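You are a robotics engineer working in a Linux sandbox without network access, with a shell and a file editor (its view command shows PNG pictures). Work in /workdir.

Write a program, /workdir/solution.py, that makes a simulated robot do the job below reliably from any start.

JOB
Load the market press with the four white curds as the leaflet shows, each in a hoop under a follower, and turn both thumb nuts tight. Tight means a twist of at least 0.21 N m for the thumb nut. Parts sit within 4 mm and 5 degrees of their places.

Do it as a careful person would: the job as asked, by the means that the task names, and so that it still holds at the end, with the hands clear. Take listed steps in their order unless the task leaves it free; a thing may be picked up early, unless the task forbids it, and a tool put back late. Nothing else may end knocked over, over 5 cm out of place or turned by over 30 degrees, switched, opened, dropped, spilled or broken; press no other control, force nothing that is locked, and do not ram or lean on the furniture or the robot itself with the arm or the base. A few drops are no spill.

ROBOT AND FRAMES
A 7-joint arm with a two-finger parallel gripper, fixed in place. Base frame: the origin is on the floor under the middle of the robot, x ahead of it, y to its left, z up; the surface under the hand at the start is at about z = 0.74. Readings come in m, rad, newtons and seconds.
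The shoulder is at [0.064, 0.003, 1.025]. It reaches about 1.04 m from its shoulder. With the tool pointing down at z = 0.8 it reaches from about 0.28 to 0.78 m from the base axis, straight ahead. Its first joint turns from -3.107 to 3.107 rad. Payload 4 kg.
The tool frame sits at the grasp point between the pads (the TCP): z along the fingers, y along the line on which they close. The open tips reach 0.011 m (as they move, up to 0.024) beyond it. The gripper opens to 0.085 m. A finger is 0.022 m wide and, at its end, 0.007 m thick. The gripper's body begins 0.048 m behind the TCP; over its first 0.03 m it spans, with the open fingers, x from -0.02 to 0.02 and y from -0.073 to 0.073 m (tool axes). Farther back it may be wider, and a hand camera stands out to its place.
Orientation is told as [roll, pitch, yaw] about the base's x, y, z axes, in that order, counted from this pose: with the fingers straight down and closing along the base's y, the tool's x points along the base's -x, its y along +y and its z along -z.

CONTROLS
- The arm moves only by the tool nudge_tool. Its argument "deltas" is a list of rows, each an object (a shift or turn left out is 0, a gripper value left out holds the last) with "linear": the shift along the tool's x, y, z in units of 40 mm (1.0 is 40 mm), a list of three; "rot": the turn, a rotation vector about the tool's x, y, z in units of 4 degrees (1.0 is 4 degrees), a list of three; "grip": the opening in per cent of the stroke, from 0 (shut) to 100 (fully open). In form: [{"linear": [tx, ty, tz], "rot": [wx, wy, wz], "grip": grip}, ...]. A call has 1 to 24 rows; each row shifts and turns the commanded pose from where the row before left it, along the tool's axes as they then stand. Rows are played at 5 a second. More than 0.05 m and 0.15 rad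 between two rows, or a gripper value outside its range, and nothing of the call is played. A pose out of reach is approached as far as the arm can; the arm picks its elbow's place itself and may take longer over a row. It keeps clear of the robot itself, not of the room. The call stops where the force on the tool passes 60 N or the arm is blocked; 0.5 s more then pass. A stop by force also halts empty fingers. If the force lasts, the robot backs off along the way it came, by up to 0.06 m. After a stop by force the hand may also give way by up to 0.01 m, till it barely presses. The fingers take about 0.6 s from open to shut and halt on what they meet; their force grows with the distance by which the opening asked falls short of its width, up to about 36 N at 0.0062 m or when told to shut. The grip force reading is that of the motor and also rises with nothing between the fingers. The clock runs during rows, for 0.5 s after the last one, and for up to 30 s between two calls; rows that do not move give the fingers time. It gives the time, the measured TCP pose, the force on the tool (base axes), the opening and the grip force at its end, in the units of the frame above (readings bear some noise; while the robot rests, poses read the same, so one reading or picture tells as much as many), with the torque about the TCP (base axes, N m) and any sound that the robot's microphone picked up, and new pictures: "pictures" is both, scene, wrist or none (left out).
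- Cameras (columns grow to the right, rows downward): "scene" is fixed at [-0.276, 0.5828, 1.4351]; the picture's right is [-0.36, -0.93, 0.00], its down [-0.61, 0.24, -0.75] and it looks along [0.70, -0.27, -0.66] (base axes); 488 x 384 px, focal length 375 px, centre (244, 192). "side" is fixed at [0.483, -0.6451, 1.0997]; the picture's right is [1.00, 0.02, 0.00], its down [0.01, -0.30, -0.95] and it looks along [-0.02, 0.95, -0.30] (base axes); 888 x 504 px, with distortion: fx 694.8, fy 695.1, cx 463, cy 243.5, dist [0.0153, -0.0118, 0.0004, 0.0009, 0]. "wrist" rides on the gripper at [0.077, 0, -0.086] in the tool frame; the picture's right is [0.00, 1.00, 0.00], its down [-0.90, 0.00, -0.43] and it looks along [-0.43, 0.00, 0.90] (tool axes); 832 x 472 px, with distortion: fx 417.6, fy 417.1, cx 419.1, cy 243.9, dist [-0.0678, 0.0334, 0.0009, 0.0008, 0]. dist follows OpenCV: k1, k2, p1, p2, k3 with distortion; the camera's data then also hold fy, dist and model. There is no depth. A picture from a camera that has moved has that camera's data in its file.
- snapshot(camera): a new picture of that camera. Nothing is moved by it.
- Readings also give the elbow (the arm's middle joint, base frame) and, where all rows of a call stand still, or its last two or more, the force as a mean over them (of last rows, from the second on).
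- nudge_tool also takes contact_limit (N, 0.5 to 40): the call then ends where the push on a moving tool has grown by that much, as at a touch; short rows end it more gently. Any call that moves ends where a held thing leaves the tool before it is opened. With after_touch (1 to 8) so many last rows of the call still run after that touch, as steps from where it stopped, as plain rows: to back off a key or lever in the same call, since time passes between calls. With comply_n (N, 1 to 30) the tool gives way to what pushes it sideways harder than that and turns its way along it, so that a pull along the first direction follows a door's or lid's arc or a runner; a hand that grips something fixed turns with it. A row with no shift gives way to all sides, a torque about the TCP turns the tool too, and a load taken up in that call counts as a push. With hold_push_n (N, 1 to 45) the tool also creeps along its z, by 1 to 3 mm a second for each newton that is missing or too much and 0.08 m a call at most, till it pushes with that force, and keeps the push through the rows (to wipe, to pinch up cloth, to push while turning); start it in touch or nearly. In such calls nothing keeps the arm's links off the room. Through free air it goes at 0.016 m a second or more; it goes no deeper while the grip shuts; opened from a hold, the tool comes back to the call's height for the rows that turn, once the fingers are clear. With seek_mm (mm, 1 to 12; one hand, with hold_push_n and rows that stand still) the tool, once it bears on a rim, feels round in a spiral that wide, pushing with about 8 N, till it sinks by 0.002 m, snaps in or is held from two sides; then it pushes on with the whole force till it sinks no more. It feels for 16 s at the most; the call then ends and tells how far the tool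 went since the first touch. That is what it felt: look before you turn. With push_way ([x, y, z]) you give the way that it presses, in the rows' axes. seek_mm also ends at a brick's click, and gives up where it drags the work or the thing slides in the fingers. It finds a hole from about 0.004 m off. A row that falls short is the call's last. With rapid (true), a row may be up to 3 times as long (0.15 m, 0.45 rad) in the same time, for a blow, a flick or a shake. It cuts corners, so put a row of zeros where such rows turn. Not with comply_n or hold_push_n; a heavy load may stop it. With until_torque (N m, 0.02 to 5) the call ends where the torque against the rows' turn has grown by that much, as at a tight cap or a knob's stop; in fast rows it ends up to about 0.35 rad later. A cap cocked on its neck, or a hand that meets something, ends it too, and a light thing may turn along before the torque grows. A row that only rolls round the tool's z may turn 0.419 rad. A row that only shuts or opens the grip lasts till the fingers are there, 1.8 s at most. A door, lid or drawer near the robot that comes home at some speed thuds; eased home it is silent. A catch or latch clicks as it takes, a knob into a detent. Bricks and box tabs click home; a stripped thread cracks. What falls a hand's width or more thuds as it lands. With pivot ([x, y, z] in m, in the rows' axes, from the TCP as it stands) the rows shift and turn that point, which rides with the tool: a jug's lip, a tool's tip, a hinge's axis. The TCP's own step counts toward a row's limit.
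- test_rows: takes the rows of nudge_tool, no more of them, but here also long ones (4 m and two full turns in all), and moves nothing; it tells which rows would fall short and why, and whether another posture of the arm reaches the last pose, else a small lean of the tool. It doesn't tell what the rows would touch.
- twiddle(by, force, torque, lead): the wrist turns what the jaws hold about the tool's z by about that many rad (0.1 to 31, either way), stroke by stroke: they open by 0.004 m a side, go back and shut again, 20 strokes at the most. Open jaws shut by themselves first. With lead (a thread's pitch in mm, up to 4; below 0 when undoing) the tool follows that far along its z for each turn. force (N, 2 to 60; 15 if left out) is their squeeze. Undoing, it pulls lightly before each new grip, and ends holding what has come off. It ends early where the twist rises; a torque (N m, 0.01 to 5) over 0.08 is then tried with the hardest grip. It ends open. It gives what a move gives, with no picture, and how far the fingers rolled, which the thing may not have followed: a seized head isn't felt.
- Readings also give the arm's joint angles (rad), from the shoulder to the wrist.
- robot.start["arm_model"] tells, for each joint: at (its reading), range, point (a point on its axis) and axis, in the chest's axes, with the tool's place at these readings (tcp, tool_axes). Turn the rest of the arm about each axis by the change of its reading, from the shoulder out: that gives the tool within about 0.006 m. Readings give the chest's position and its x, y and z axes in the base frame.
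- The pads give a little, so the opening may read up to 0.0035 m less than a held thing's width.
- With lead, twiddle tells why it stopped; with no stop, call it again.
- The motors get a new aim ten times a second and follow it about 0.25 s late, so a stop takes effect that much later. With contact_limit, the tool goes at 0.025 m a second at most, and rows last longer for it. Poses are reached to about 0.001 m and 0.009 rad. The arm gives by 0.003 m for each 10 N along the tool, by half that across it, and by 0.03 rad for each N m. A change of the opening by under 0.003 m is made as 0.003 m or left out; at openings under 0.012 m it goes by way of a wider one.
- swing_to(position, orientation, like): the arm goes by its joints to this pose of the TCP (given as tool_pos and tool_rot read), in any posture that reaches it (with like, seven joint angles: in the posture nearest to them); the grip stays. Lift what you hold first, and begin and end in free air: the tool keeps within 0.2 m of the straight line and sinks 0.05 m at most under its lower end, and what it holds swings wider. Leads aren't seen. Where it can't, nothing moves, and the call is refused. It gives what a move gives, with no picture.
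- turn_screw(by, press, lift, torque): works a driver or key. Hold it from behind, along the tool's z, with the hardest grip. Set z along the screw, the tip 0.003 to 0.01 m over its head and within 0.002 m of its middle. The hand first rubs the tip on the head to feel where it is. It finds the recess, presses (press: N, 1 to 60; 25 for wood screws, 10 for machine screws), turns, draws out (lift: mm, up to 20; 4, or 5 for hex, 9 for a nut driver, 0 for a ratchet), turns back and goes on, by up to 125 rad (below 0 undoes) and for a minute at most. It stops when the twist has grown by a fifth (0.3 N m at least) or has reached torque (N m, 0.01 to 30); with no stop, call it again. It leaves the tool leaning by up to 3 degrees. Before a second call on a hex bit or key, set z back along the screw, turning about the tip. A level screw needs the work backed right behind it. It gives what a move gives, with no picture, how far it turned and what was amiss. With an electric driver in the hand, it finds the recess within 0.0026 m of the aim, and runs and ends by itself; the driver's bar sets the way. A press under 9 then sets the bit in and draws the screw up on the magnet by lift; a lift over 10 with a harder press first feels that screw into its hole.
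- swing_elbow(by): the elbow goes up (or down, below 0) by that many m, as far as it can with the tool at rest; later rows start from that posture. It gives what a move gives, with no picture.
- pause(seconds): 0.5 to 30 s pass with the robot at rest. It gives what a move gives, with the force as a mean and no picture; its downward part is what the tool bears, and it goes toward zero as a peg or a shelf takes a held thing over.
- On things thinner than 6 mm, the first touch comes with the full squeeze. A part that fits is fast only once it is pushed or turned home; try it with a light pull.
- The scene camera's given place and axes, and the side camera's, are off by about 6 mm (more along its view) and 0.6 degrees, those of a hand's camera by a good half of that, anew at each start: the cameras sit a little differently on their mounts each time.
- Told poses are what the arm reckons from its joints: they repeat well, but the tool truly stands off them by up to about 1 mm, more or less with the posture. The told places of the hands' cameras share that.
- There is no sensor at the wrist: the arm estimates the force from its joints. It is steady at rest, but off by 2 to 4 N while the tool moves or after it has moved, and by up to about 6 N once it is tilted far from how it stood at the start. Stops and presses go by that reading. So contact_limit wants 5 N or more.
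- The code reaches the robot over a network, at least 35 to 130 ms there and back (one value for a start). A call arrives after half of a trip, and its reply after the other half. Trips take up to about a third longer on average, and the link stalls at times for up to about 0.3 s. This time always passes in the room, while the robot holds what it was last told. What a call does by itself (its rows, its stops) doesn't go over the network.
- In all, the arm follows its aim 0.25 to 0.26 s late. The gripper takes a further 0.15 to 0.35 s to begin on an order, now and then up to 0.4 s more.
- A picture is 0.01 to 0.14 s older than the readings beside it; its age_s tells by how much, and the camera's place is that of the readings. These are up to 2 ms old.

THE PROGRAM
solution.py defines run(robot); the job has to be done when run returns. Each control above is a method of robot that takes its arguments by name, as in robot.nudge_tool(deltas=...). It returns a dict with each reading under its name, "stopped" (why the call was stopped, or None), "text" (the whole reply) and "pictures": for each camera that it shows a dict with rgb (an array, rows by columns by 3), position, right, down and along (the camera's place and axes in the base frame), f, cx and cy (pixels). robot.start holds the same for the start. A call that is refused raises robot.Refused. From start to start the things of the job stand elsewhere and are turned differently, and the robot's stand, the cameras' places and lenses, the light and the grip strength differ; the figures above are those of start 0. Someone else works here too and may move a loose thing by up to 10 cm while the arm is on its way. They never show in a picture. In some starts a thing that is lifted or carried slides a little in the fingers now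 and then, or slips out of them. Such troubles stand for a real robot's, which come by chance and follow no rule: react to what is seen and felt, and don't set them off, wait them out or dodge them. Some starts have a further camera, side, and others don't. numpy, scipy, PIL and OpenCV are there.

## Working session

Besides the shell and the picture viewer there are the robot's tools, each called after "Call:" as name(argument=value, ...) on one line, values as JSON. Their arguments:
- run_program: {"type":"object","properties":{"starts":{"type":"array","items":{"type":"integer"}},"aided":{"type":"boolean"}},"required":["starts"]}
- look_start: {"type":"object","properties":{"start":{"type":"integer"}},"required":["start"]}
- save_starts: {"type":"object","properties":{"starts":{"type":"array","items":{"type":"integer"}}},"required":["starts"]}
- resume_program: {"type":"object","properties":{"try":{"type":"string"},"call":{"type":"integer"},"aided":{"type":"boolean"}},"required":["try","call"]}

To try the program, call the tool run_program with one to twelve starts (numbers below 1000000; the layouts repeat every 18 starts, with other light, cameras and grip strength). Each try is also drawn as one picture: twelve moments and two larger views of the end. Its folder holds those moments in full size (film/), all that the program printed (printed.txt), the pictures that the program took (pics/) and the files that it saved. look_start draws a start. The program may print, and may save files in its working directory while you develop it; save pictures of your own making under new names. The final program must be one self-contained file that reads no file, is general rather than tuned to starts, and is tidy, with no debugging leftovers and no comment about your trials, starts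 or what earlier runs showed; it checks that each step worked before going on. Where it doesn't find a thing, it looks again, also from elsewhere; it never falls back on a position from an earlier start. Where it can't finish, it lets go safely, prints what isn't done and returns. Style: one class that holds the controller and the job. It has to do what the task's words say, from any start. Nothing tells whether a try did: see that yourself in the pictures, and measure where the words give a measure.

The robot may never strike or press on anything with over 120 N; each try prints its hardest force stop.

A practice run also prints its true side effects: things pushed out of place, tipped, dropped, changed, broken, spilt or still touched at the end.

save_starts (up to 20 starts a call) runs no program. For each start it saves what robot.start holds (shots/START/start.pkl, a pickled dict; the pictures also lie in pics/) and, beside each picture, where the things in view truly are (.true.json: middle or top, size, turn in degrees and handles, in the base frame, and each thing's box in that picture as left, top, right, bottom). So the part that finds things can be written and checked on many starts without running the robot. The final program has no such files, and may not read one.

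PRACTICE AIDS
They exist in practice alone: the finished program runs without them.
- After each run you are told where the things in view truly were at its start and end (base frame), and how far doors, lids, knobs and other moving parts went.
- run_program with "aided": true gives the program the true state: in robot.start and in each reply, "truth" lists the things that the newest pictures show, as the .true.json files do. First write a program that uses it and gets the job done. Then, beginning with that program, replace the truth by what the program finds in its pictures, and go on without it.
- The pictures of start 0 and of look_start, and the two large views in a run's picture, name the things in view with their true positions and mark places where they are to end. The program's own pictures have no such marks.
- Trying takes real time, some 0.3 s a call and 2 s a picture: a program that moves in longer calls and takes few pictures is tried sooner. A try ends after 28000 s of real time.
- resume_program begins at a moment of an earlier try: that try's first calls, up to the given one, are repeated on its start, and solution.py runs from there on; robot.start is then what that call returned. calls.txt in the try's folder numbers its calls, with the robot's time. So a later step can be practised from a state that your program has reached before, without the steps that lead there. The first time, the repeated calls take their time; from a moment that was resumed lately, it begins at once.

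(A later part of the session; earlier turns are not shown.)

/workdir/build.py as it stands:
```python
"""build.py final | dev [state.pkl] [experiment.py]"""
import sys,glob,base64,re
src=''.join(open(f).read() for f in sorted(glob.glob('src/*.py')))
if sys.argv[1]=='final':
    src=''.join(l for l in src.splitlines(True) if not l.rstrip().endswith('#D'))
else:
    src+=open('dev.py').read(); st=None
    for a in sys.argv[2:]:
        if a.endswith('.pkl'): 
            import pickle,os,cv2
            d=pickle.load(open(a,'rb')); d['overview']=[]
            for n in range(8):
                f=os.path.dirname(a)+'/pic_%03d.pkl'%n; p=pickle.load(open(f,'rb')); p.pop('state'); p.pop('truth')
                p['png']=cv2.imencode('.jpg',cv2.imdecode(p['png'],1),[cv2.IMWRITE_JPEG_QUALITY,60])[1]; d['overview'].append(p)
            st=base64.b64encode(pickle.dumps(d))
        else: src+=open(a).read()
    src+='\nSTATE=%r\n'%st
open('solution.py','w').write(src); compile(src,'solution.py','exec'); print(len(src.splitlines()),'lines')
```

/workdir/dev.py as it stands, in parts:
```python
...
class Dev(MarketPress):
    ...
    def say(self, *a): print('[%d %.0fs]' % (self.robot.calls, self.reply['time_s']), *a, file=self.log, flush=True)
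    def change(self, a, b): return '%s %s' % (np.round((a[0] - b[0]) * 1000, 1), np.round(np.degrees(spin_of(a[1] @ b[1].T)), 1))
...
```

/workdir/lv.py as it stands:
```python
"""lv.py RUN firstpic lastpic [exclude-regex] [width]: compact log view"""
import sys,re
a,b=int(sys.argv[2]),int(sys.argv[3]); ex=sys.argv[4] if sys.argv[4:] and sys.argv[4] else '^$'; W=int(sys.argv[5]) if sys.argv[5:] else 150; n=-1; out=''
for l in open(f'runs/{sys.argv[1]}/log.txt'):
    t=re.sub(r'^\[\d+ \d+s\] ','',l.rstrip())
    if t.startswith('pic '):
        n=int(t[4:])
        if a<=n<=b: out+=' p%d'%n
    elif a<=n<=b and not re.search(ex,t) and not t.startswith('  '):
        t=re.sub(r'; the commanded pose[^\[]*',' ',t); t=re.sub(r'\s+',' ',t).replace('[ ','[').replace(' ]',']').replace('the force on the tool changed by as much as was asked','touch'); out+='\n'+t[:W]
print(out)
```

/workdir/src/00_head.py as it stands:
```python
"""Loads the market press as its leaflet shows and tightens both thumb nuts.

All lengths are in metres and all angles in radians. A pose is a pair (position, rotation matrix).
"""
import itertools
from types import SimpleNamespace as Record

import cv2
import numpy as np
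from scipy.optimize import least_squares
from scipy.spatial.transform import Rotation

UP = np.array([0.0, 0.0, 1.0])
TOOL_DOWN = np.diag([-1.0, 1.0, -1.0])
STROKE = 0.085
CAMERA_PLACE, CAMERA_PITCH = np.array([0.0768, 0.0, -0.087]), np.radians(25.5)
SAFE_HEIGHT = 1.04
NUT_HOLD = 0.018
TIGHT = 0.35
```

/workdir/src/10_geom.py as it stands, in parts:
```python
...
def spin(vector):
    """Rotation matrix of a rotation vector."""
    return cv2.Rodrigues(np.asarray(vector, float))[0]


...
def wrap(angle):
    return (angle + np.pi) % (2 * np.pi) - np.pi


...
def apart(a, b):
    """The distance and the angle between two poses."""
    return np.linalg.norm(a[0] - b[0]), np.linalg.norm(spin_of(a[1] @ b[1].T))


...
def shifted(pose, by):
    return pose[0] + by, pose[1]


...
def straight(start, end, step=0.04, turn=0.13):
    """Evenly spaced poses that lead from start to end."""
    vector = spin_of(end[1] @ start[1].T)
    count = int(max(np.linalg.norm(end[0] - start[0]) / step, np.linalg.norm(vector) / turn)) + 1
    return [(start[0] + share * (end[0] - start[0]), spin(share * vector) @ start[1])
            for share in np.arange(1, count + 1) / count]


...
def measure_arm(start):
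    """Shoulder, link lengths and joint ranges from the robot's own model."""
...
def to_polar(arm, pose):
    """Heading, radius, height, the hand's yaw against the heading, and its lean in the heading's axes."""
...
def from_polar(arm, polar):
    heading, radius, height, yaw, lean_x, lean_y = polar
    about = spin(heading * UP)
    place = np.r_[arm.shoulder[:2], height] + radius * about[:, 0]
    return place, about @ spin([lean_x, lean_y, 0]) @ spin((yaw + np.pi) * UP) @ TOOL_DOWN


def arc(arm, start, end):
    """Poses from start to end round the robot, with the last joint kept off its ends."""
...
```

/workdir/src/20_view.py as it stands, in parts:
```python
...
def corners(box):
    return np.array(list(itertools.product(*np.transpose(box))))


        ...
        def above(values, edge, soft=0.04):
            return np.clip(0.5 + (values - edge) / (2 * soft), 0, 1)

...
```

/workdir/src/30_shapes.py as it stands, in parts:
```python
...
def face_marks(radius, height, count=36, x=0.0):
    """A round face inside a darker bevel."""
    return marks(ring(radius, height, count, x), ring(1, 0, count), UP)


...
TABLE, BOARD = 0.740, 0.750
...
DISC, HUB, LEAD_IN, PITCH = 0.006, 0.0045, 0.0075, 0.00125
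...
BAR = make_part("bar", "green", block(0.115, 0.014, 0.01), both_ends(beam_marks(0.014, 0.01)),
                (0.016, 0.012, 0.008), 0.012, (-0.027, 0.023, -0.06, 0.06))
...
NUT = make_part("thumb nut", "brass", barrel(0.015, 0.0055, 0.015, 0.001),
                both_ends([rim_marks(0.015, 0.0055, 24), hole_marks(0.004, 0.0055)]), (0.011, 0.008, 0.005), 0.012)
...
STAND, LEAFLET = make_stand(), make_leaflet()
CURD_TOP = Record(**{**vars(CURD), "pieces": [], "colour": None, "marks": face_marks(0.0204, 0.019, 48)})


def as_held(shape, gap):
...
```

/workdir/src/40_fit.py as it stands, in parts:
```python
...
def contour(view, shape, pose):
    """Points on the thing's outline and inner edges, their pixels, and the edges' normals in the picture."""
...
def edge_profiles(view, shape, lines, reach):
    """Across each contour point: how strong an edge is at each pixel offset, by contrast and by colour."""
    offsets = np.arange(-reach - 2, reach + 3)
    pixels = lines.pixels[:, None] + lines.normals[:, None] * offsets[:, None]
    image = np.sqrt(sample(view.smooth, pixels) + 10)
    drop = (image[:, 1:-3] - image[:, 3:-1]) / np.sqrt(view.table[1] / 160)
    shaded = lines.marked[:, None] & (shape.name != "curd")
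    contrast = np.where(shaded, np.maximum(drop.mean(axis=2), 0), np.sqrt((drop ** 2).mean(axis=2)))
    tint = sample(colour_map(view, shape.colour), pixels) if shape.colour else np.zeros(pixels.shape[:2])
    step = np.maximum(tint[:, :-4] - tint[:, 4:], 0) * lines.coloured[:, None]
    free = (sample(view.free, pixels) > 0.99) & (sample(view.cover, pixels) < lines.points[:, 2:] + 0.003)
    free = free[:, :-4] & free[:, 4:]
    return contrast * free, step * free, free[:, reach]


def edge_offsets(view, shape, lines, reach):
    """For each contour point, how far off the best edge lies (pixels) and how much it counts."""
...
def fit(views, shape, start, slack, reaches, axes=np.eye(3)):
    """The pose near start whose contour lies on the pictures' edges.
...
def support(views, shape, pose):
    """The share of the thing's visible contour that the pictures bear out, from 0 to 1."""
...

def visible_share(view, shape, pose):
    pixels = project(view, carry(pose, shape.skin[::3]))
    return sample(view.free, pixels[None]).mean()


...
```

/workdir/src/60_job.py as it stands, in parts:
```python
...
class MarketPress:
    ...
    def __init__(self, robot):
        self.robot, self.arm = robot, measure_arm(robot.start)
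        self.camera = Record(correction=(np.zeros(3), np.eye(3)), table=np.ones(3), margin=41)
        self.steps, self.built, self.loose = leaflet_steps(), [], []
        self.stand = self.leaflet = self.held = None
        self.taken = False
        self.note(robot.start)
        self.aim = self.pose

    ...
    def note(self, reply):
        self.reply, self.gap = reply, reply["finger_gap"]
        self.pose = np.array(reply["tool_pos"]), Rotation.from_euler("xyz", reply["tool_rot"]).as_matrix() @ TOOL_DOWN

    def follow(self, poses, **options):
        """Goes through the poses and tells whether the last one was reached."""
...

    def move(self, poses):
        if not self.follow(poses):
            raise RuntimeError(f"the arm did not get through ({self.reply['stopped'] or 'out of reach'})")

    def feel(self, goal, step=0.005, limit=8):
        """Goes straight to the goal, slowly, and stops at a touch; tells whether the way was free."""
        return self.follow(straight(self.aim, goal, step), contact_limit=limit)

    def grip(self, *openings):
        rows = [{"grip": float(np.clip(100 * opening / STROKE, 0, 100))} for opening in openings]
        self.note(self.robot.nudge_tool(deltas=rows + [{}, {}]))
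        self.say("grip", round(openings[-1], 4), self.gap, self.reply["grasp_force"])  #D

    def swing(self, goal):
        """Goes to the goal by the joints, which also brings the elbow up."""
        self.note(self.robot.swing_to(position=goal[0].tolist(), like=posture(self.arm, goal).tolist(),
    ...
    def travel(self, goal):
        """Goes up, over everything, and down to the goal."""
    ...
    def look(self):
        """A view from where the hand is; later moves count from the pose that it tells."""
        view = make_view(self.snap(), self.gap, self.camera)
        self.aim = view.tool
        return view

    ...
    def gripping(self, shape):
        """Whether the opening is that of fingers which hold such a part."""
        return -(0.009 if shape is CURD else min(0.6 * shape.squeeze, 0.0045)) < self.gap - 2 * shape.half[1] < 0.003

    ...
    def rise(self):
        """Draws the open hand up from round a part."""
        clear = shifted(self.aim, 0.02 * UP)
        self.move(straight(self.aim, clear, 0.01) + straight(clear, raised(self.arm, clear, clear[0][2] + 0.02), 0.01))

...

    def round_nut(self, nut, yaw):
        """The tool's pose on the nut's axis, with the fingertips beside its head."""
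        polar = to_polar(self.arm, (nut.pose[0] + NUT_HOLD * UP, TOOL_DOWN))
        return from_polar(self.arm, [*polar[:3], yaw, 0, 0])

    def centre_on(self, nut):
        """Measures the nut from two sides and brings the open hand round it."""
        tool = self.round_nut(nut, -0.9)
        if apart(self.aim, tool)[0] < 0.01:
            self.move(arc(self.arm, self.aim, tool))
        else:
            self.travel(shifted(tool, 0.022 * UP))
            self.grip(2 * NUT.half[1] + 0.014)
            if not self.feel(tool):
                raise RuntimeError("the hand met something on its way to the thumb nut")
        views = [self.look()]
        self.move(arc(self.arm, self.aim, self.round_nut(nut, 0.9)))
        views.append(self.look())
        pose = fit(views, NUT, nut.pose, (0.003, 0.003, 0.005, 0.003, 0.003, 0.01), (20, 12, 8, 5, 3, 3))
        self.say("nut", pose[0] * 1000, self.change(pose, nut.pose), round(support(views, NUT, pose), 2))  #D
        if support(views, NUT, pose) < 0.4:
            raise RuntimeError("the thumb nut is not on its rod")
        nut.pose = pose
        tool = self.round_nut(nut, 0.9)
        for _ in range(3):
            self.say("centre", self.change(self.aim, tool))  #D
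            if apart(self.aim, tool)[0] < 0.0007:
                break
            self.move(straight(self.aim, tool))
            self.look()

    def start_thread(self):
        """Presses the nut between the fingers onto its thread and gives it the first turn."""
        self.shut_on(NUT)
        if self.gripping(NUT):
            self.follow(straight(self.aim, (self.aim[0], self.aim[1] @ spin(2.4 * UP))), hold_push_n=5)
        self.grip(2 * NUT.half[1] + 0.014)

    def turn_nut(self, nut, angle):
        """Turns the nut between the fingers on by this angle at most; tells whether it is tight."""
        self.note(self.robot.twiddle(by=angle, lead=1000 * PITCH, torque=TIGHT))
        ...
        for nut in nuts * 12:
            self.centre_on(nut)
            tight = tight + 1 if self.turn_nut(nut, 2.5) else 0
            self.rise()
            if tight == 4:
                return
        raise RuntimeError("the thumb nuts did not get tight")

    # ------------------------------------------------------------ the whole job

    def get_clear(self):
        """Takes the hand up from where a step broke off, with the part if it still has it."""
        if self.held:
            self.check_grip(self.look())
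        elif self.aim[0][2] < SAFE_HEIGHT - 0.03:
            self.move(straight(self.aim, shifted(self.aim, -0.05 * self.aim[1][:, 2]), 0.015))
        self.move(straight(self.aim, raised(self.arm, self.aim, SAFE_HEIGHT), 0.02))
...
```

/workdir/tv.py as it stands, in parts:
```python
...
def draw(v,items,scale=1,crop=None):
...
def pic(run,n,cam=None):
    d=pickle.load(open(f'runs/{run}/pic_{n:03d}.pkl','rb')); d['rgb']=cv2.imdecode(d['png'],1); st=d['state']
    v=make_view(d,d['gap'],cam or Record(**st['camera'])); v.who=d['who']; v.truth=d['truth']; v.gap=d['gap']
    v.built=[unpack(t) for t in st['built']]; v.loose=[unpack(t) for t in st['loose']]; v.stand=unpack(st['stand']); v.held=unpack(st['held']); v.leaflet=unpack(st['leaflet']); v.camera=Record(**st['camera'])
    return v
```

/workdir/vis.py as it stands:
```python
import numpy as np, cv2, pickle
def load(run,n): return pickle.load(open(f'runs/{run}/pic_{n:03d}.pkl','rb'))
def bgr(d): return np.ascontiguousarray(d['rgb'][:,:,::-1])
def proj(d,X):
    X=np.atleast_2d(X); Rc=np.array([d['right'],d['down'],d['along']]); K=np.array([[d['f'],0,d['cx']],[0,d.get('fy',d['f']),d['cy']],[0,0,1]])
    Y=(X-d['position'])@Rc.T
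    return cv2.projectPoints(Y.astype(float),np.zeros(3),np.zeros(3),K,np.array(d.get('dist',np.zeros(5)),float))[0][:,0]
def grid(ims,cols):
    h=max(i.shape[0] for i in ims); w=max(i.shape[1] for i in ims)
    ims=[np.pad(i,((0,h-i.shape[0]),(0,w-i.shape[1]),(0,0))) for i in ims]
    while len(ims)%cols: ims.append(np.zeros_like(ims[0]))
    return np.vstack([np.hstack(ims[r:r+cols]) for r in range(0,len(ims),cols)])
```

View /workdir/v/a.png

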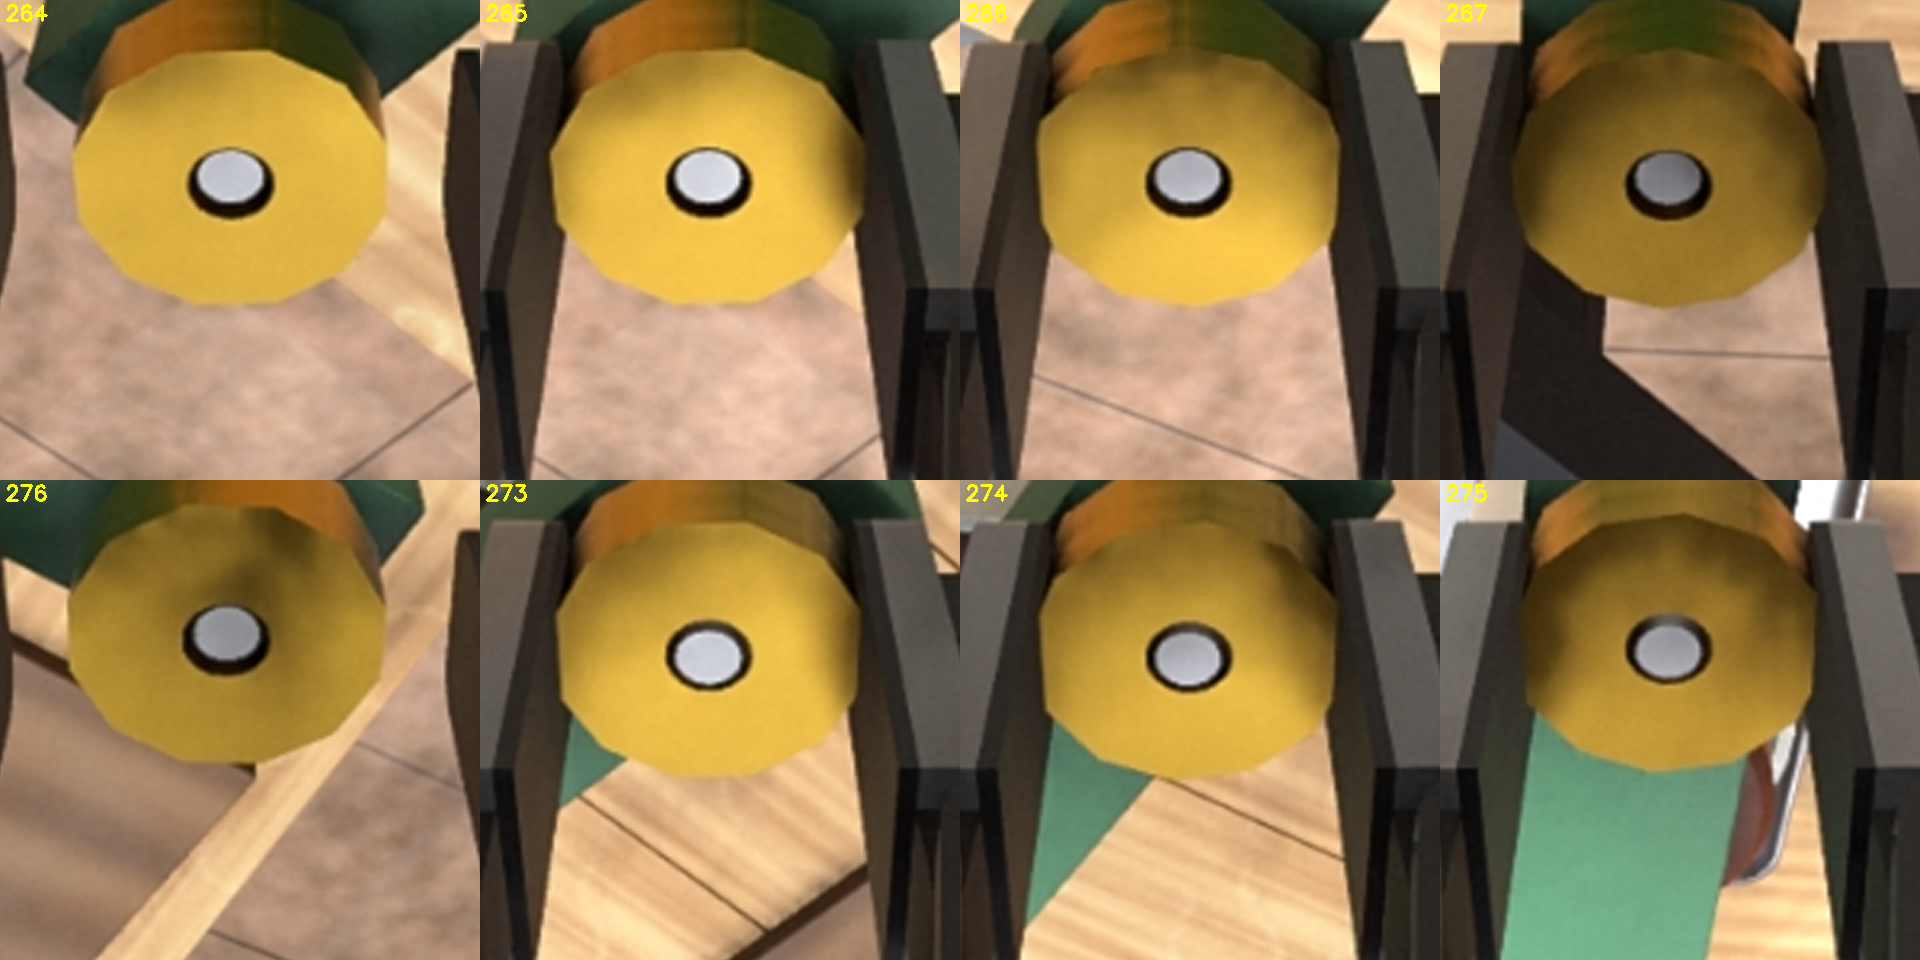

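```bash
cd /workdir && grep -rhoi ".\{60\}\(thud\|click\|crack\|heard\|microphone\).\{60\}" runs/*/log.txt runs/*/printed.txt | sort | uniq | head -5; for r in 014 015 016 017; do echo == $r; grep -v "pic [0-9]" runs/${r}_start1/log.txt | grep -i "nut \[\|tw\|stair\|turn\|torq" | cut -c1-420 | sed 's/chest.*fingers/fingers/; s/joint angles.*fingers/fingers/' | tail -14; done | cut -c1-330
```

```text
== 014
[646 841s] seen thumb nut [270 496 760] t0 0.93; thumb nut [260 594 760] t0 0.91
[654 853s] between [ 0.1 -0.7 -0.5] [ 0.5 -0.2 -0. ] 0.82
ft_torque: [-0.2, -0.29, 0.02]
[675 900s] TW time_s: 899.5 | tool_pos: [0.3698, 0.2317, 0.9889] | tool_rot: [0.016, 0.026, -2.281] | ft_force: [-1.1, 1.2, 0.0] | mean force: [-1.16, 1.02, 0.0] | ft_torque: [-0.07, -0.28, 0.05] | finger_gap: 0.0 | grasp_force: 19.7 | joint angles: [0.644, 0.227, -0.002, 1.792, 0.01, 1.093, 0.209] | elbow: [0.1389, 0.053, 1.435
[677 901s] nut [369.962 231.147 972.112] 0.06874438534956165 0.047755875 [369.694 231.043 988.691] [366.993 228.68  969.662]
[678 903s] TW time_s: 902.8 | tool_pos: [0.3698, 0.2317, 0.9889] | tool_rot: [0.016, 0.026, -2.281] | ft_force: [-1.1, 1.2, 0.0] | mean force: [-1.16, 1.07, 0.02] | ft_torque: [-0.1, -0.26, 0.08] | finger_gap: 0.0 | grasp_force: 19.3 | joint angles: [0.644, 0.227, -0.002, 1.792, 0.01, 1.093, 0.209] | elbow: [0.1389, 0.053, 1.435
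[680 904s] nut [369.865 231.223 972.142] 0.08814168601437171 0.04994815 [369.694 231.043 988.691] [366.993 228.68  969.662]
[681 906s] TW time_s: 906.1 | tool_pos: [0.3698, 0.2316, 0.9889] | tool_rot: [0.016, 0.026, -2.281] | ft_force: [-1.0, 1.0, 0.1] | mean force: [-1.14, 1.07, 0.01] | ft_torque: [-0.05, -0.26, 0.08] | finger_gap: 0.0 | grasp_force: 19.6 | joint angles: [0.644, 0.227, -0.002, 1.792, 0.01, 1.093, 0.209] | elbow: [0.1389, 0.053, 1.43
[683 907s] nut [369.94  231.158 972.1  ] 0.0768965680716687 0.047132708 [369.691 231.034 988.698] [366.993 228.68  969.662]
== 015
[646 841s] seen thumb nut [260 594 760] t0 0.92; thumb nut [270 495 760] t0 0.89
[654 853s] between [ 0.2 -0.6 -0.5] [ 0.2 -0.1 -0. ] 0.94
[680 882s] turn [367.2 229.5 980.7] [-2.3, -1.4, 3.9] [-0.13, 0.06, -0.08] 0.0295 37.8 q7 -0.97 
[683 886s] turn [367.2 229.5 980.2] [-2.9, 2.5, 5.9] [-0.27, -0.19, 0.02] 0.0295 37.9 q7 -2.039 
== 016
[698 1051s] nut [366.188 229.743 956.524] 0.594326329785724 tool [366.973 228.75  968.984]
[699 1085s] TW [367.2 229.7 967.9] [0.3, 0.1, 0.0] [0.07, -0.08, -0.02] 0.0448 0.0 q7 -2.653 mean force: [0.56, 0.01, -0.48] | strokes: 3 None ['mean force', 'fingers rolled', 'strokes']
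[701 1086s] nut [366.196 229.731 955.081] 0.6128502779228743 tool [367.036 229.058 967.721]
[702 1120s] TW [367.5 230.3 967.6] [0.3, 1.2, 0.2] [-0.13, -0.05, -0.17] 0.0448 0.1 q7 -2.648 mean force: [0.15, 0.78, -0.1] | strokes: 3 None ['mean force', 'fingers rolled', 'strokes']
[704 1122s] nut [366.205 229.718 953.349] 0.6105764965678371 tool [367.134 229.332 966.824]
[705 1157s] TW [367.1 229.9 966.6] [-1.5, 0.8, -0.3] [-0.03, -0.43, -0.01] 0.0448 0.2 q7 -2.642 mean force: [-1.42, 0.67, -0.59] | strokes: 3 None ['mean force', 'fingers rolled', 'strokes']
[707 1158s] nut [366.212 229.707 952.134] 0.5784028445973116 tool [366.891 228.96  966.202]
[708 1188s] TW [367.2 230.2 965.2] [0.8, 1.3, 0.1] [-0.35, -0.02, -0.01] 0.0445 0.2 q7 -2.222 mean force: [0.86, 1.39, 0.16] | strokes: 3 | stopped: the twist at the wrist rose to the torque asked for the twist at the wrist rose to the torque asked for ['mean force', 'fingers rolled', 'strokes']
[710 1189s] nut [366.22  229.702 951.169] 0.6027487821357195 tool [367.081 229.282 964.953]
[720 1205s] seen thumb nut [270 495 760] t0 0.91
[728 1217s] between [ 0.2 -0.7 -0.4] [0.2 0.  0. ] 0.93
[747 1236s] hover [493.3 379.3 996.9] [0.3, 1.0, 0.7] [-0.2, -0.04, 0.02] 0.0292 36.3 q7 0.014  None ["joints allow a turn about the tool's z of"]
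[748 1240s] touch [493.7 379.3 981.3] [0.7, 0.6, -0.3] [0.02, -0.02, 0.06] 0.0288 35.3 q7 0.014 stopped in row 20: the force on the tool changed by as much as was asked; the commanded pose now lies on the row's line, as far along as the tool got stopped in row 20: the force on the tool changed by as much as was asked; the comman
[751 1245s] turn [493.7 379.3 980.7] [0.2, 0.8, 5.6] [0.23, 0.11, -0.05] 0.0275 32.4 q7 -1.506  None ["joints allow a turn about the tool's z of"]
== 017
[1016 1380s] nut [493.594 378.991 954.438] [-0.2  0.1 -0.3] [-0.  0. -0.] 0.69
[1030 1399s] STAIR 1 -0.04 0.01 -0.03 -0.12 -0.07 -0.03 -0.09 -0.09 -0.08 -0.08 -0.02 [3.1, 1.6, -0.2] 0.0275
[1040 1416s] nut [367.184 229.3   959.046] [ 0.   0.  -0.6] [-0.  0.  0.] 0.79
[1060 1439s] STAIR 0 -0.11 -0.12 -0.09 -0.08 -0.02 -0.01 0.04 -0.07 0.00 -0.04 -0.03 [2.5, 2.7, 0.7] 0.0275
[1070 1457s] nut [493.617 379.154 953.848] [ 0.   0.2 -0.6] [-0.  0.  0.] 0.74
[1084 1476s] STAIR 1 -0.05 -0.01 -0.07 -0.06 -0.08 -0.08 -0.10 -0.08 -0.09 0.19 0.15 [1.6, 1.6, -0.1] 0.0295
[1094 1493s] nut [367.315 229.384 958.582] [ 0.1  0.1 -0.5] [0. 0. 0.] 0.74
[1114 1516s] STAIR 0 -0.02 -0.13 -0.07 -0.05 -0.08 -0.03 0.04 0.05 0.06 -0.06 -0.03 [-3.7, -2.0, 0.6] 0.0301
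[1124 1533s] nut [493.465 379.103 953.706] [-0.2 -0.1 -0.1] [-0. -0.  0.] 0.63
[1138 1553s] STAIR 1 0.05 -0.03 0.03 -0.01 -0.01 0.00 0.22 -0.14 0.19 -0.06 0.35 [0.4, 1.2, 1.3] 0.0292
[1148 1570s] nut [367.152 229.283 958.636] [-0.2 -0.1  0.1] [-0.  0. -0.] 0.74
[1168 1593s] STAIR 0 -0.09 -0.06 0.10 -0.04 -0.05 0.04 -0.07 -0.08 0.00 0.03 -0.04 [1.0, 1.4, -0.2] 0.0275
[1178 1610s] nut [493.769 379.047 953.324] [ 0.3 -0.1 -0.4] [-0.  0. -0.] 0.61
[1188 1622s] STAIR 1 -0.22 -0.14 0.35 0.49 [-0.5, 1.7, -0.3] 0.0295
```

```bash
cd /workdir && python3 - <<'E'
import re
p='src/60_job.py'; s=open(p).read()
a=s.index('    def round_nut('); b=s.index('    # ------------------------------------------------------------ the whole job')
s=s[:a]+'''    def round_nut(self, nut, yaw):
        """The tool's pose on the nut's axis, with the fingertips beside its head."""
        polar = to_polar(self.arm, (nut.pose[0] + NUT_HOLD * UP, TOOL_DOWN))
        return from_polar(self.arm, [*polar[:3], yaw, 0, 0])

    def centre_on(self, nut):
        """Measures the nut from two sides and brings the open hand round it, ready for a stroke."""
        tool = self.round_nut(nut, 0.2)
        if apart(self.aim, tool)[0] < 0.01:
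            self.move(arc(self.arm, self.aim, tool))
        else:
            self.travel(shifted(tool, 0.022 * UP))
            self.grip(NUT_OPEN)
            if not self.feel(tool):
                raise RuntimeError("the hand met something on its way to the thumb nut")
        views = [self.look()]
        self.move(arc(self.arm, self.aim, self.round_nut(nut, SWEEP / 2)))
        views.append(self.look())
        pose = fit(views, NUT, nut.pose, (0.003, 0.003, 0.005, 0.003, 0.003, 0.01), (20, 12, 8, 5, 3, 3))
        self.say("nut", pose[0] * 1000, self.change(pose, nut.pose), round(support(views, NUT, pose), 2), self.reply["joint angles"])  #D
        if support(views, NUT, pose) < 0.4:
            raise RuntimeError("the thumb nut is not on its rod")
        nut.pose = pose
        tool = self.round_nut(nut, SWEEP / 2)
        for _ in range(2):
            self.say("centre", self.change(self.aim, tool))  #D
            if np.linalg.norm((self.aim[0] - tool[0])[:2]) < 0.0007:
                break
            self.move(straight(self.aim, tool))
            self.look()

    def pinch_nut(self, force):
        self.grip(2 * NUT.half[1] - 0.0015 - force / self.grip_rate)
        if not self.gripping(NUT):
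            raise RuntimeError("the fingers did not shut on the thumb nut")

    def roll(self, angle, step=0.2, **options):
        """Rolls the hand clockwise, as seen from above."""
        count = int(abs(angle) / step) + 1
        self.move([(self.aim[0], self.aim[1] @ spin(angle * share * UP)) for share in np.arange(1, count + 1) / count], **options)

    def run_down(self, nut):
        """Starts a nut on its thread and turns it down until it is just short of the bar."""
        bar = next(part for part in self.built if part.shape is BAR)
        lowest = bar.pose[0][2] + BAR.half[2] + HUB + NUT.half[2] + 0.001
        loose = TABLE + self.steps[-1].place[2] - 0.0015
        for _ in range(8):
            self.centre_on(nut)
            height = nut.pose[0][2]
            left = 2 * np.pi * (height - lowest) / PITCH
            strokes = min(int(np.ceil(left / SWEEP)), 4)
            for stroke in range(strokes):
                if stroke:
                    self.roll(-min(left / strokes, SWEEP), 0.3)
                pressed = height > loose and stroke == 0
                self.pinch_nut(20 if pressed else 12)
                self.roll(min(left / strokes, SWEEP), **({"step": 0.14, "hold_push_n": 5} if pressed else {}))
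                self.grip(NUT_OPEN)
            if left < 4 * SWEEP:
                return self.rise()
        raise RuntimeError("the thumb nut does not go down its thread")

    def twist(self, nut):
        """Turns a nut on with a firm grip; tells whether it is so tight that the fingers slip over its corners."""
        self.centre_on(nut)
        self.say("idle", self.reply["ft_torque"])  #D
        self.pinch_nut(FIRM)
        angles = [head_angle(self.look(), nut.pose)]
        while len(angles) < 6:
            self.roll(np.pi / 4)
            self.say("torque", self.reply["ft_torque"][2], self.gap, self.reply["grasp_force"])  #D
            angles.append(head_angle(self.look(), nut.pose))
            stays = np.abs(wrap(12 * np.diff(angles[-3:]))) < 12 * 0.1
            self.say("turned", np.round(np.degrees(-np.diff(angles)[-1]) % 30, 1), self.reply["ft_torque"][2], self.reply["text"].split("chest axes")[-1].splitlines()[1:])  #D
            if stays.sum() == 2:
                break
        self.grip(NUT_OPEN)
        self.say("idle", self.reply["ft_torque"])  #D
        self.rise()
        return stays.sum() == 2

    def tighten(self):
        """Runs both nuts down, then tightens them in turns so that the bar stays level."""
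        nuts, tight = self.built[:-3:-1], 0
        for nut in nuts:
            self.run_down(nut)
        for nut in nuts[::-1] * 8:
            tight = tight + 1 if self.twist(nut) else 0
            if tight == 3:
                return
        raise RuntimeError("the thumb nuts did not get tight")

'''+s[b:]
s=s.replace('''    def move(self, poses):
        if not self.follow(poses):''','''    def move(self, poses, **options):
        if not self.follow(poses, **options):''')
s=s.replace('''        self.say("grip", round(openings[-1], 4), self.gap, self.reply["grasp_force"])  #D
''','''        self.say("grip", round(openings[-1], 4), self.gap, self.reply["grasp_force"])  #D
        if 5 < self.reply["grasp_force"] < 20 and self.gap - openings[-1] > 0.002:
            self.grip_rate = self.reply["grasp_force"] / (self.gap - openings[-1])
''')
s=s.replace("        self.taken = False\n        self.note(robot.start)","        self.taken, self.grip_rate = False, 4000.0\n        self.note(robot.start)")
open(p,'w').write(s)
p='src/00_head.py'; s=open(p).read()
s=s.replace("NUT_HOLD = 0.018\nTIGHT = 0.35\n","NUT_HOLD, NUT_OPEN = 0.018, 0.044\nSWEEP = 4.0\nFIRM = 25.0\n"); open(p,'w').write(s)
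p='src/40_fit.py'; s=open(p).read()
s=s.replace('''def visible_share(''','''def head_angle(view, pose):
    """The yaw of a corner of the twelve-sided head of a thumb nut near this pose."""
    pose = fit([view], NUT, pose, (0.003, 0.003, 0.0003, 0.003, 0.003, 0.01), (12, 8, 5, 3, 3))
    lines = contour(view, NUT_RIM, pose)
    miss, weight = edge_offsets(view, NUT_RIM, lines, 3)
    yaw = np.arctan2(*(lines.points - pose[0]).T[1::-1])
    waves = np.stack([np.ones_like(yaw), np.cos(yaw), np.sin(yaw), np.cos(12 * yaw), np.sin(12 * yaw)], axis=1)
    share = np.linalg.lstsq(waves * weight[:, None], miss * weight, rcond=None)[0]
    return np.arctan2(share[4], share[3]) / 12


def visible_share(''')
s=s.replace('''shaded = lines.marked[:, None] & (shape.name != "curd")''','''shaded = lines.marked[:, None] & (shape.name != "curd") & (shape is not NUT_RIM)''')
open(p,'w').write(s)
p='src/30_shapes.py'; s=open(p).read()
s=s.replace('''face_marks(0.0204, 0.019, 48)})
''','''face_marks(0.0204, 0.019, 48)})
NUT_RIM = Record(**{**vars(NUT), "pieces": [], "colour": None, "marks": face_marks(0.0147, 0.0055, 144)})
'''); open(p,'w').write(s)
E
cat > e_nut3.py <<'E'
def EXPERIMENT(job):
    near,far=job.built[-2:]
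    job.grip_rate=5000
    job.rise(); job.centre_on(far); job.roll(4.0,0.3)
    for i in range(2):
        if i: job.roll(4.0,0.3)
        job.pinch_nut(12); job.roll(-4.0); job.grip(NUT_OPEN)
    job.say('real %.0f'%(time.time()-job.t0))
    job.tighten()
E
python3 - <<'E'
exec(open('/workdir/tv.py').read())
for n in (264,265,266,267):
    v=pic('018_start8',n); print(np.degrees(head_angle(v,v.built[-2].pose))%30)
E
python3 build.py dev runs/018_start5/state_802.pkl e_nut3.py
```

```text
15.412404712751789
15.173470336098472
15.555306963560108
15.26478247169514
1544 lines
```

Call:
resume_program(try="018_start5", call=802)

```text
start 5: the program ran to its end; ended at 1580 s after 216 calls; force stops 0; side effects: none; picture: runs/021_start5/film.png
truly, at the start (base frame, m): press stand middle [0.365, 0.404, 0.85], turned -132.0 degrees; drain plank middle [0.621, 0.122, 0.76], turned 49.0 degrees; cheese hoop middle [0.143, 0.712, 0.777], turned 91.0 degrees; white curd middle [0.404, 0.106, 0.766], turned -178.0 degrees; wooden follower middle [0.332, 0.576, 0.765], turned 130.0 degrees; cheese hoop middle [0.048, 0.657, 0.774], turned 179.0 degrees; white curd middle [0.534, 0.131, 0.769], turned -114.0 degrees; wooden follower middle [0.227, 0.509, 0.765], turned -44.0 degrees; drain plank middle [0.705, 0.091, 0.76], turned -128.0 degrees; cheese hoop middle [0.278, 0.659, 0.773], turned 172.0 degrees; white curd middle [0.558, 0.236, 0.769], turned 26.0 degrees; wooden follower middle [0.191, 0.444, 0.765], turned 166.0 degrees; cheese hoop middle [0.164, 0.571, 0.777], turned -44.0 degrees; white curd middle [0.631, 0.292, 0.769], turned 79.0 degrees; wooden follower middle [0.115, 0.492, 0.765], turned -150.0 degrees; pressing bar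 middle [0.054, 0.457, 0.76], turned -44.0 degrees
truly, at the end (base frame, m): press stand middle [0.365, 0.404, 0.85], turned -132.0 degrees; drain plank middle [0.366, 0.403, 0.847], turned -132.0 degrees; cheese hoop middle [0.392, 0.434, 0.79], turned -70.0 degrees; wooden follower middle [0.394, 0.435, 0.909], turned 118.0 degrees; cheese hoop middle [0.339, 0.372, 0.878], turned -136.0 degrees; white curd middle [0.34, 0.371, 0.876], turned -65.0 degrees; wooden follower middle [0.335, 0.371, 0.822], turned -106.0 degrees; drain plank middle [0.364, 0.403, 0.759], turned -132.0 degrees; cheese hoop middle [0.394, 0.434, 0.878], turned 166.0 degrees; wooden follower middle [0.392, 0.433, 0.822], turned -176.0 degrees; cheese hoop middle [0.335, 0.372, 0.79], turned -116.0 degrees; wooden follower middle [0.339, 0.371, 0.909], turned 178.0 degrees; pressing bar middle [0.366, 0.403, 0.934], turned -132.0 degrees; thumb nut middle [0.3, 0.331, 0.952], turned 25.0 degrees; thumb nut middle [0.431, 0.477, 0.952], turned -147.0 degrees; cheese mould board middle [0.147, 0.553, 0.745], turned -44.0 degrees
```

```bash
cd /workdir; python3 lv.py 021_start5 -1 300 "^centre|^grip 0.044" 110 | tr '\n' '|'; tail -1 runs/021_start5/log.txt
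```

```text
 p0 p1|nut [431.057 476.184 953.962] [0.1 -0.2 -0.2] [0. -0. -0.] 0.67 [0.67, 0.845, -0.613, 0.925, 0.445, 1.482, 1.7|grip 0.0261 0.028 5.9|grip 0.0261 0.028 10.3|real 146 p2 p3|nut [430.87 476.48 955.742] [-0.2 0.3 1.8] [0. 0. -0.] 0.69 [0.977, 0.77, 0.164, 0.946, -0.113, 1.433, 2.066]|grip 0.0261 0.0276 6.8 p4 p5|nut [300.376 330.65 962.154] [-0.2 0.4 0.2] [-0. 0. 0.] 0.78 [1.133, 0.307, 0.258, 1.717, -0.087, 1.133, 2.096|grip 0.0245 0.03 21.9|grip 0.0261 0.03 16.9|grip 0.0257 0.03 17.8|grip 0.0256 0.0296 16.9 p6 p7|nut [300.233 331.144 958.739] [-0.1 0.5 -3.4] [-0. 0. 0.] 0.73 [0.112, 0.735, -1.44, 1.689, 0.738, 1.391, 1.27 p8|grip 0.0257 0.0288 13.2|grip 0.0257 0.028 10.2|grip 0.0257 0.0284 10.6|grip 0.0255 0.0284 13.5 p9 p10|nut [300.208 330.708 955.204] [-0. -0.4 -3.5] [-0. -0. 0.] 0.72 [0.12, 0.817, -1.527, 1.695, 0.824, 1.456, 1.1 p11 p12|nut [300.411 330.862 955.035] [0.2 0.2 -0.2] [-0. 0. 0.] 0.7 [0.117, 0.81, -1.513, 1.7, 0.815, 1.442, 1.201]|idle [-0.54, 0.26, 0.07]|grip 0.0231 0.0276 22.4 p13|torque 0.0 0.0276 22.2 p14|turned 15.0 0.05 []|torque 0.01 0.0276 22.2 p15|turned 15.1 0.06 []|torque 0.0 0.0276 22.5 p16|turned 15.5 0.06 []|torque 0.12 0.0276 22.3 p17|turned 13.7 0.07 []|torque 0.05 0.0276 21.8 p18|turned 16.5 0.01 []|idle [-0.43, -0.04, 0.02] p19 p20|nut [431.041 476.459 955.1] [0.2 -0. -0.6] [0. -0. -0.] 0.61 [0.532, 0.998, -1.162, 0.916, 0.883, 1.635, 1.555 p21|idle [-0.26, 0.27, -0.02]|grip 0.0231 0.0292 31.6 p22|torque 0.1 0.0292 31.5 p23|turned 15.3 0.07 []|torque 0.12 0.0292 31.0 p24|turned 15.3 0.13 []|torque 0.23 0.0292 30.8 p25|turned 15.8 0.14 []|torque 0.31 0.0292 31.4 p26|turned 14.1 0.17 []|torque -0.02 0.0288 29.8 p27|turned 15.0 -0.09 []|idle [-0.22, 0.37, -0.01] p28 p29|nut [300.327 331.153 954.412] [-0.1 0.3 -0.6] [-0.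 0. 0.] 0.74 [0.115, 0.812, -1.511, 1.695, 0.812, 1.442, 1.2 p30|idle [-0.09, 0.2, 0.0]|grip 0.0231 0.0276 20.6 p31|torque 0.01 0.0276 20.8 p32|turned 15.1 0.05 []|torque 0.2 0.0276 20.6 p33|turned 15.7 0.17 []|torque 0.08 0.0276 21.1 p34|turned 14.7 0.14 []|torque 0.43 0.0296 33.9 p35|turned 29.7 0.41 []|torque 0.4 0.0296 35.2 p36|turned 1.6 0.34 []|idle [-0.1, 0.22, 0.12] p37 p38|nut [430.883 476.51 954.336] [-0.2 0.1 -0.8] [0. 0. -0.] 0.68 [0.536, 1.002, -1.157, 0.908, 0.88, 1.641, 1.564|idle [-0.33, -0.06, 0.03]|grip 0.0231 0.0288 26.8 p39|torque 0.0 0.0276 19.0 p40|turned 10.8 -0.01 []|torque 0.37 0.03 34.7 p41|turned 19.6 0.17 []|torque 0.16 0.03 33.9 p42|turned 0.8 -0.02 []|torque 0.13 0.03 34.3 p43|turned 29.9 0.04 []|idle [-0.13, 0.26, -0.06] p44 p45|nut [300.425 331.075 954.276] [0.1 -0.1 -0.1] [-0. 0. -0.] 0.72 [0.124, 0.791, -1.487, 1.696, 0.798, 1.424, 1.|idle [-0.29, 0.19, 0.15]|grip 0.0231 0.0296 35.0 p46|torque 0.36 0.0296 32.4 p47|turned 27.5 0.36 []|torque 0.29 0.0296 34.0 p48|turned 0.0 0.21 []|idle [0.12, 0.44, 0.09]|end real 1674|[1018 1580s] end real 1674
```

```bash
cd /workdir
cat > t_st.py <<'E'
from tv import *
run=sys.argv[1]; v8=pic(run,8); V=[pic(run,n,v8.camera) for n in range(8)]
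print(v8.stand.pose[0], support(V[4:],STAND,v8.stand.pose))
ims=[cv2.resize(draw(v,[(STAND,v8.stand.pose)]),None,fx=0.9,fy=0.9) for v in V[4:]]
cv2.imwrite('v/a.png',grid(ims,2))
E
python3 t_st.py 018_start3; tail -12 runs/018_start4/log.txt | cut -c1-400
```

```text
[ 0.46 -0.07  0.74] 0.4177495320638021
                                  orientation=Rotation.from_matrix(goal[1] @ TOOL_DOWN).as_euler("xyz").tolist()))
                                  ^^^^^^^^^^^^^^^^^^^^^^^^^^^^^^^^^^^^^^^^^^^^^^^^^^^^^^^^^^^^^^^^^^^^^^^^^^^^^^^
  File "solution.py", line 1459, in call
    r = f(**k); self.calls += 1
           ~~~~~~~~~~~~^^
Refused: it found no way there; nothing moved

[1 1s] end real 1
```

View /workdir/v/a.png

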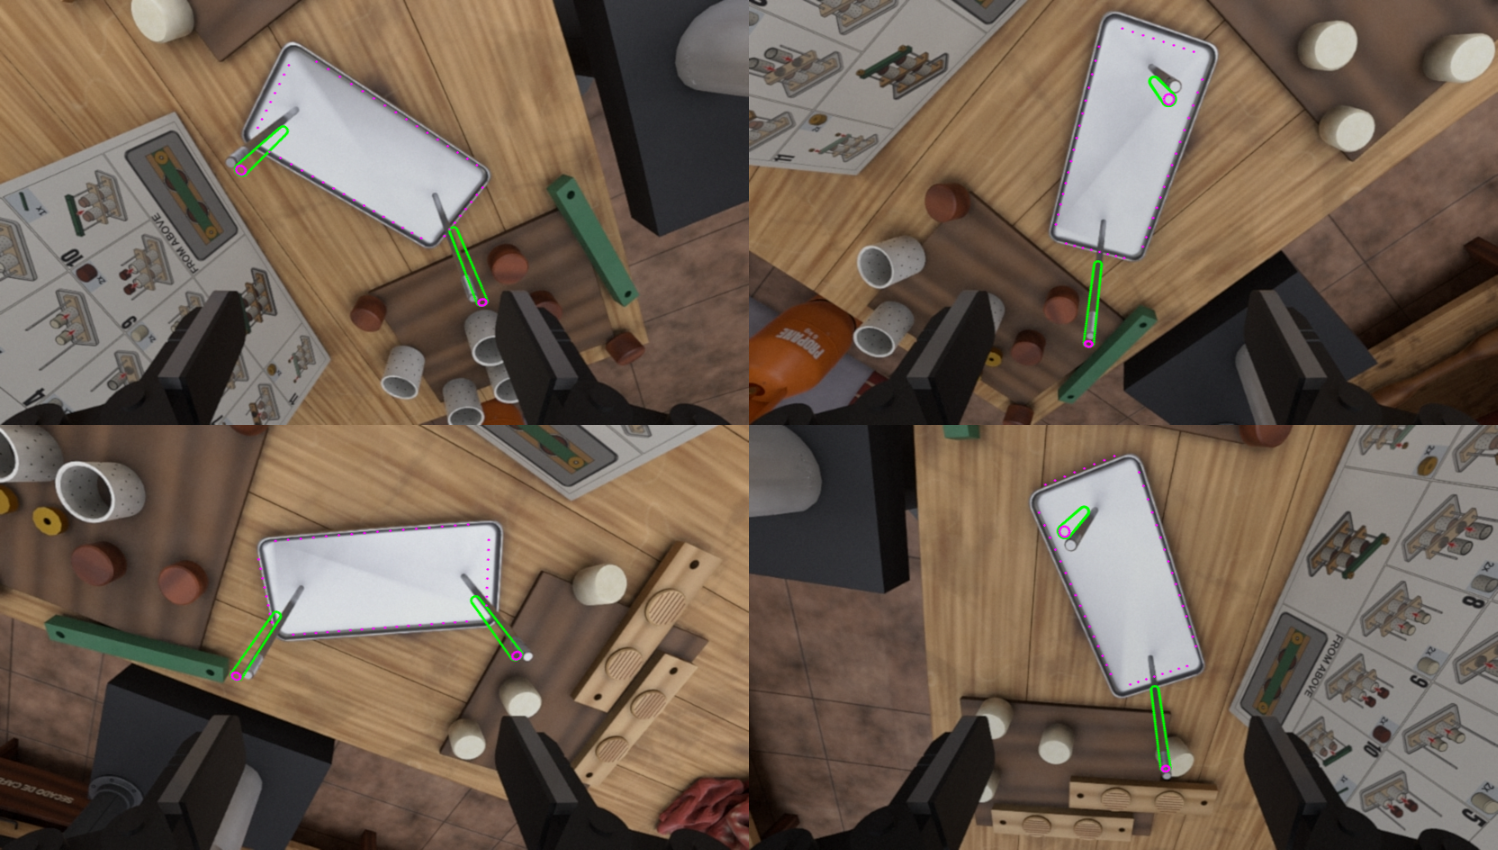

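```bash
cd /workdir && python3 - <<'E'
exec(open('tv.py').read())
for f in sorted(glob.glob('shots/*/start.pkl'),key=lambda f:int(f.split('/')[1])):
    d=pickle.load(open(f,'rb')); arm=measure_arm(d); pose=(np.array(d['tool_pos']),Rotation.from_euler('xyz',d['tool_rot']).as_matrix()@TOOL_DOWN)
    print(f.split('/')[1],np.array(d['joint angles']),'polar',to_polar(arm,pose)[:4],'elbow z %.2f'%d['elbow'][2])
E
```

```text
0 [ 2.17 -0.78  1.42  1.62  0.77  1.64  2.39] polar [-0.04  0.4   1.05 -3.1 ] elbow z 1.33
1 [ 1.67  0.38 -0.01  1.42  0.    1.34  1.46] polar [1.68 0.46 1.03 1.46] elbow z 1.42
2 [ 0.97  0.3   0.02  1.36 -0.01  1.48  2.2 ] polar [0.95 0.44 1.09 2.19] elbow z 1.43
3 [ 0.76  0.26 -0.06  1.48  0.01  1.41  2.33] polar [0.8  0.42 1.07 2.34] elbow z 1.43
4 [ 1.63  0.38 -0.23  1.35  0.09  1.43  1.29] polar [1.78 0.46 1.06 1.37] elbow z 1.42
5 [ 1.13  0.31 -0.    1.54  0.    1.29  2.01] polar [1.13 0.43 1.03 2.01] elbow z 1.42
6 [-0.19  0.48 -0.82  1.38  0.35  1.43  2.52] polar [0.32 0.46 1.05 2.82] elbow z 1.40
7 [ 1.1   0.44 -0.01  1.43  0.    1.28  2.04] polar [1.1  0.48 1.01 2.04] elbow z 1.41
8 [-0.8   0.83 -1.65  1.44  0.84  1.72  2.42] polar [-0.05  0.44  1.05 -3.09] elbow z 1.31
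9 [ 0.15  0.49  0.69  1.38 -0.31  1.38 -2.6 ] polar [-0.27  0.49  1.02 -2.87] elbow z 1.39
10 [ 1.03  0.29 -0.08  1.43  0.02  1.43  2.03] polar [1.09 0.43 1.07 2.05] elbow z 1.43
11 [-0.19  0.32  0.49  1.71 -0.16  1.16 -2.41] polar [-0.56  0.41  0.99 -2.58] elbow z 1.42
12 [-0.09  0.51  0.61  1.44 -0.29  1.28 -2.42] polar [-0.46  0.49  0.99 -2.68] elbow z 1.39
13 [ 1.2   0.31 -0.04  1.48  0.01  1.35  1.9 ] polar [1.23 0.44 1.05 1.91] elbow z 1.42
14 [-0.03  0.24  0.53  1.54 -0.12  1.39 -2.57] polar [-0.43  0.4   1.07 -2.71] elbow z 1.43
15 [ 1.23  0.31  0.02  1.49 -0.01  1.33  1.93] polar [1.22 0.44 1.04 1.92] elbow z 1.42
16 [ 0.84  0.33 -0.11  1.64  0.04  1.18  2.18] polar [0.92 0.42 0.99 2.22] elbow z 1.42
17 [-0.44  0.42 -1.14  1.49  0.38  1.48  2.44] polar [0.32 0.4  1.08 2.82] elbow z 1.41
```

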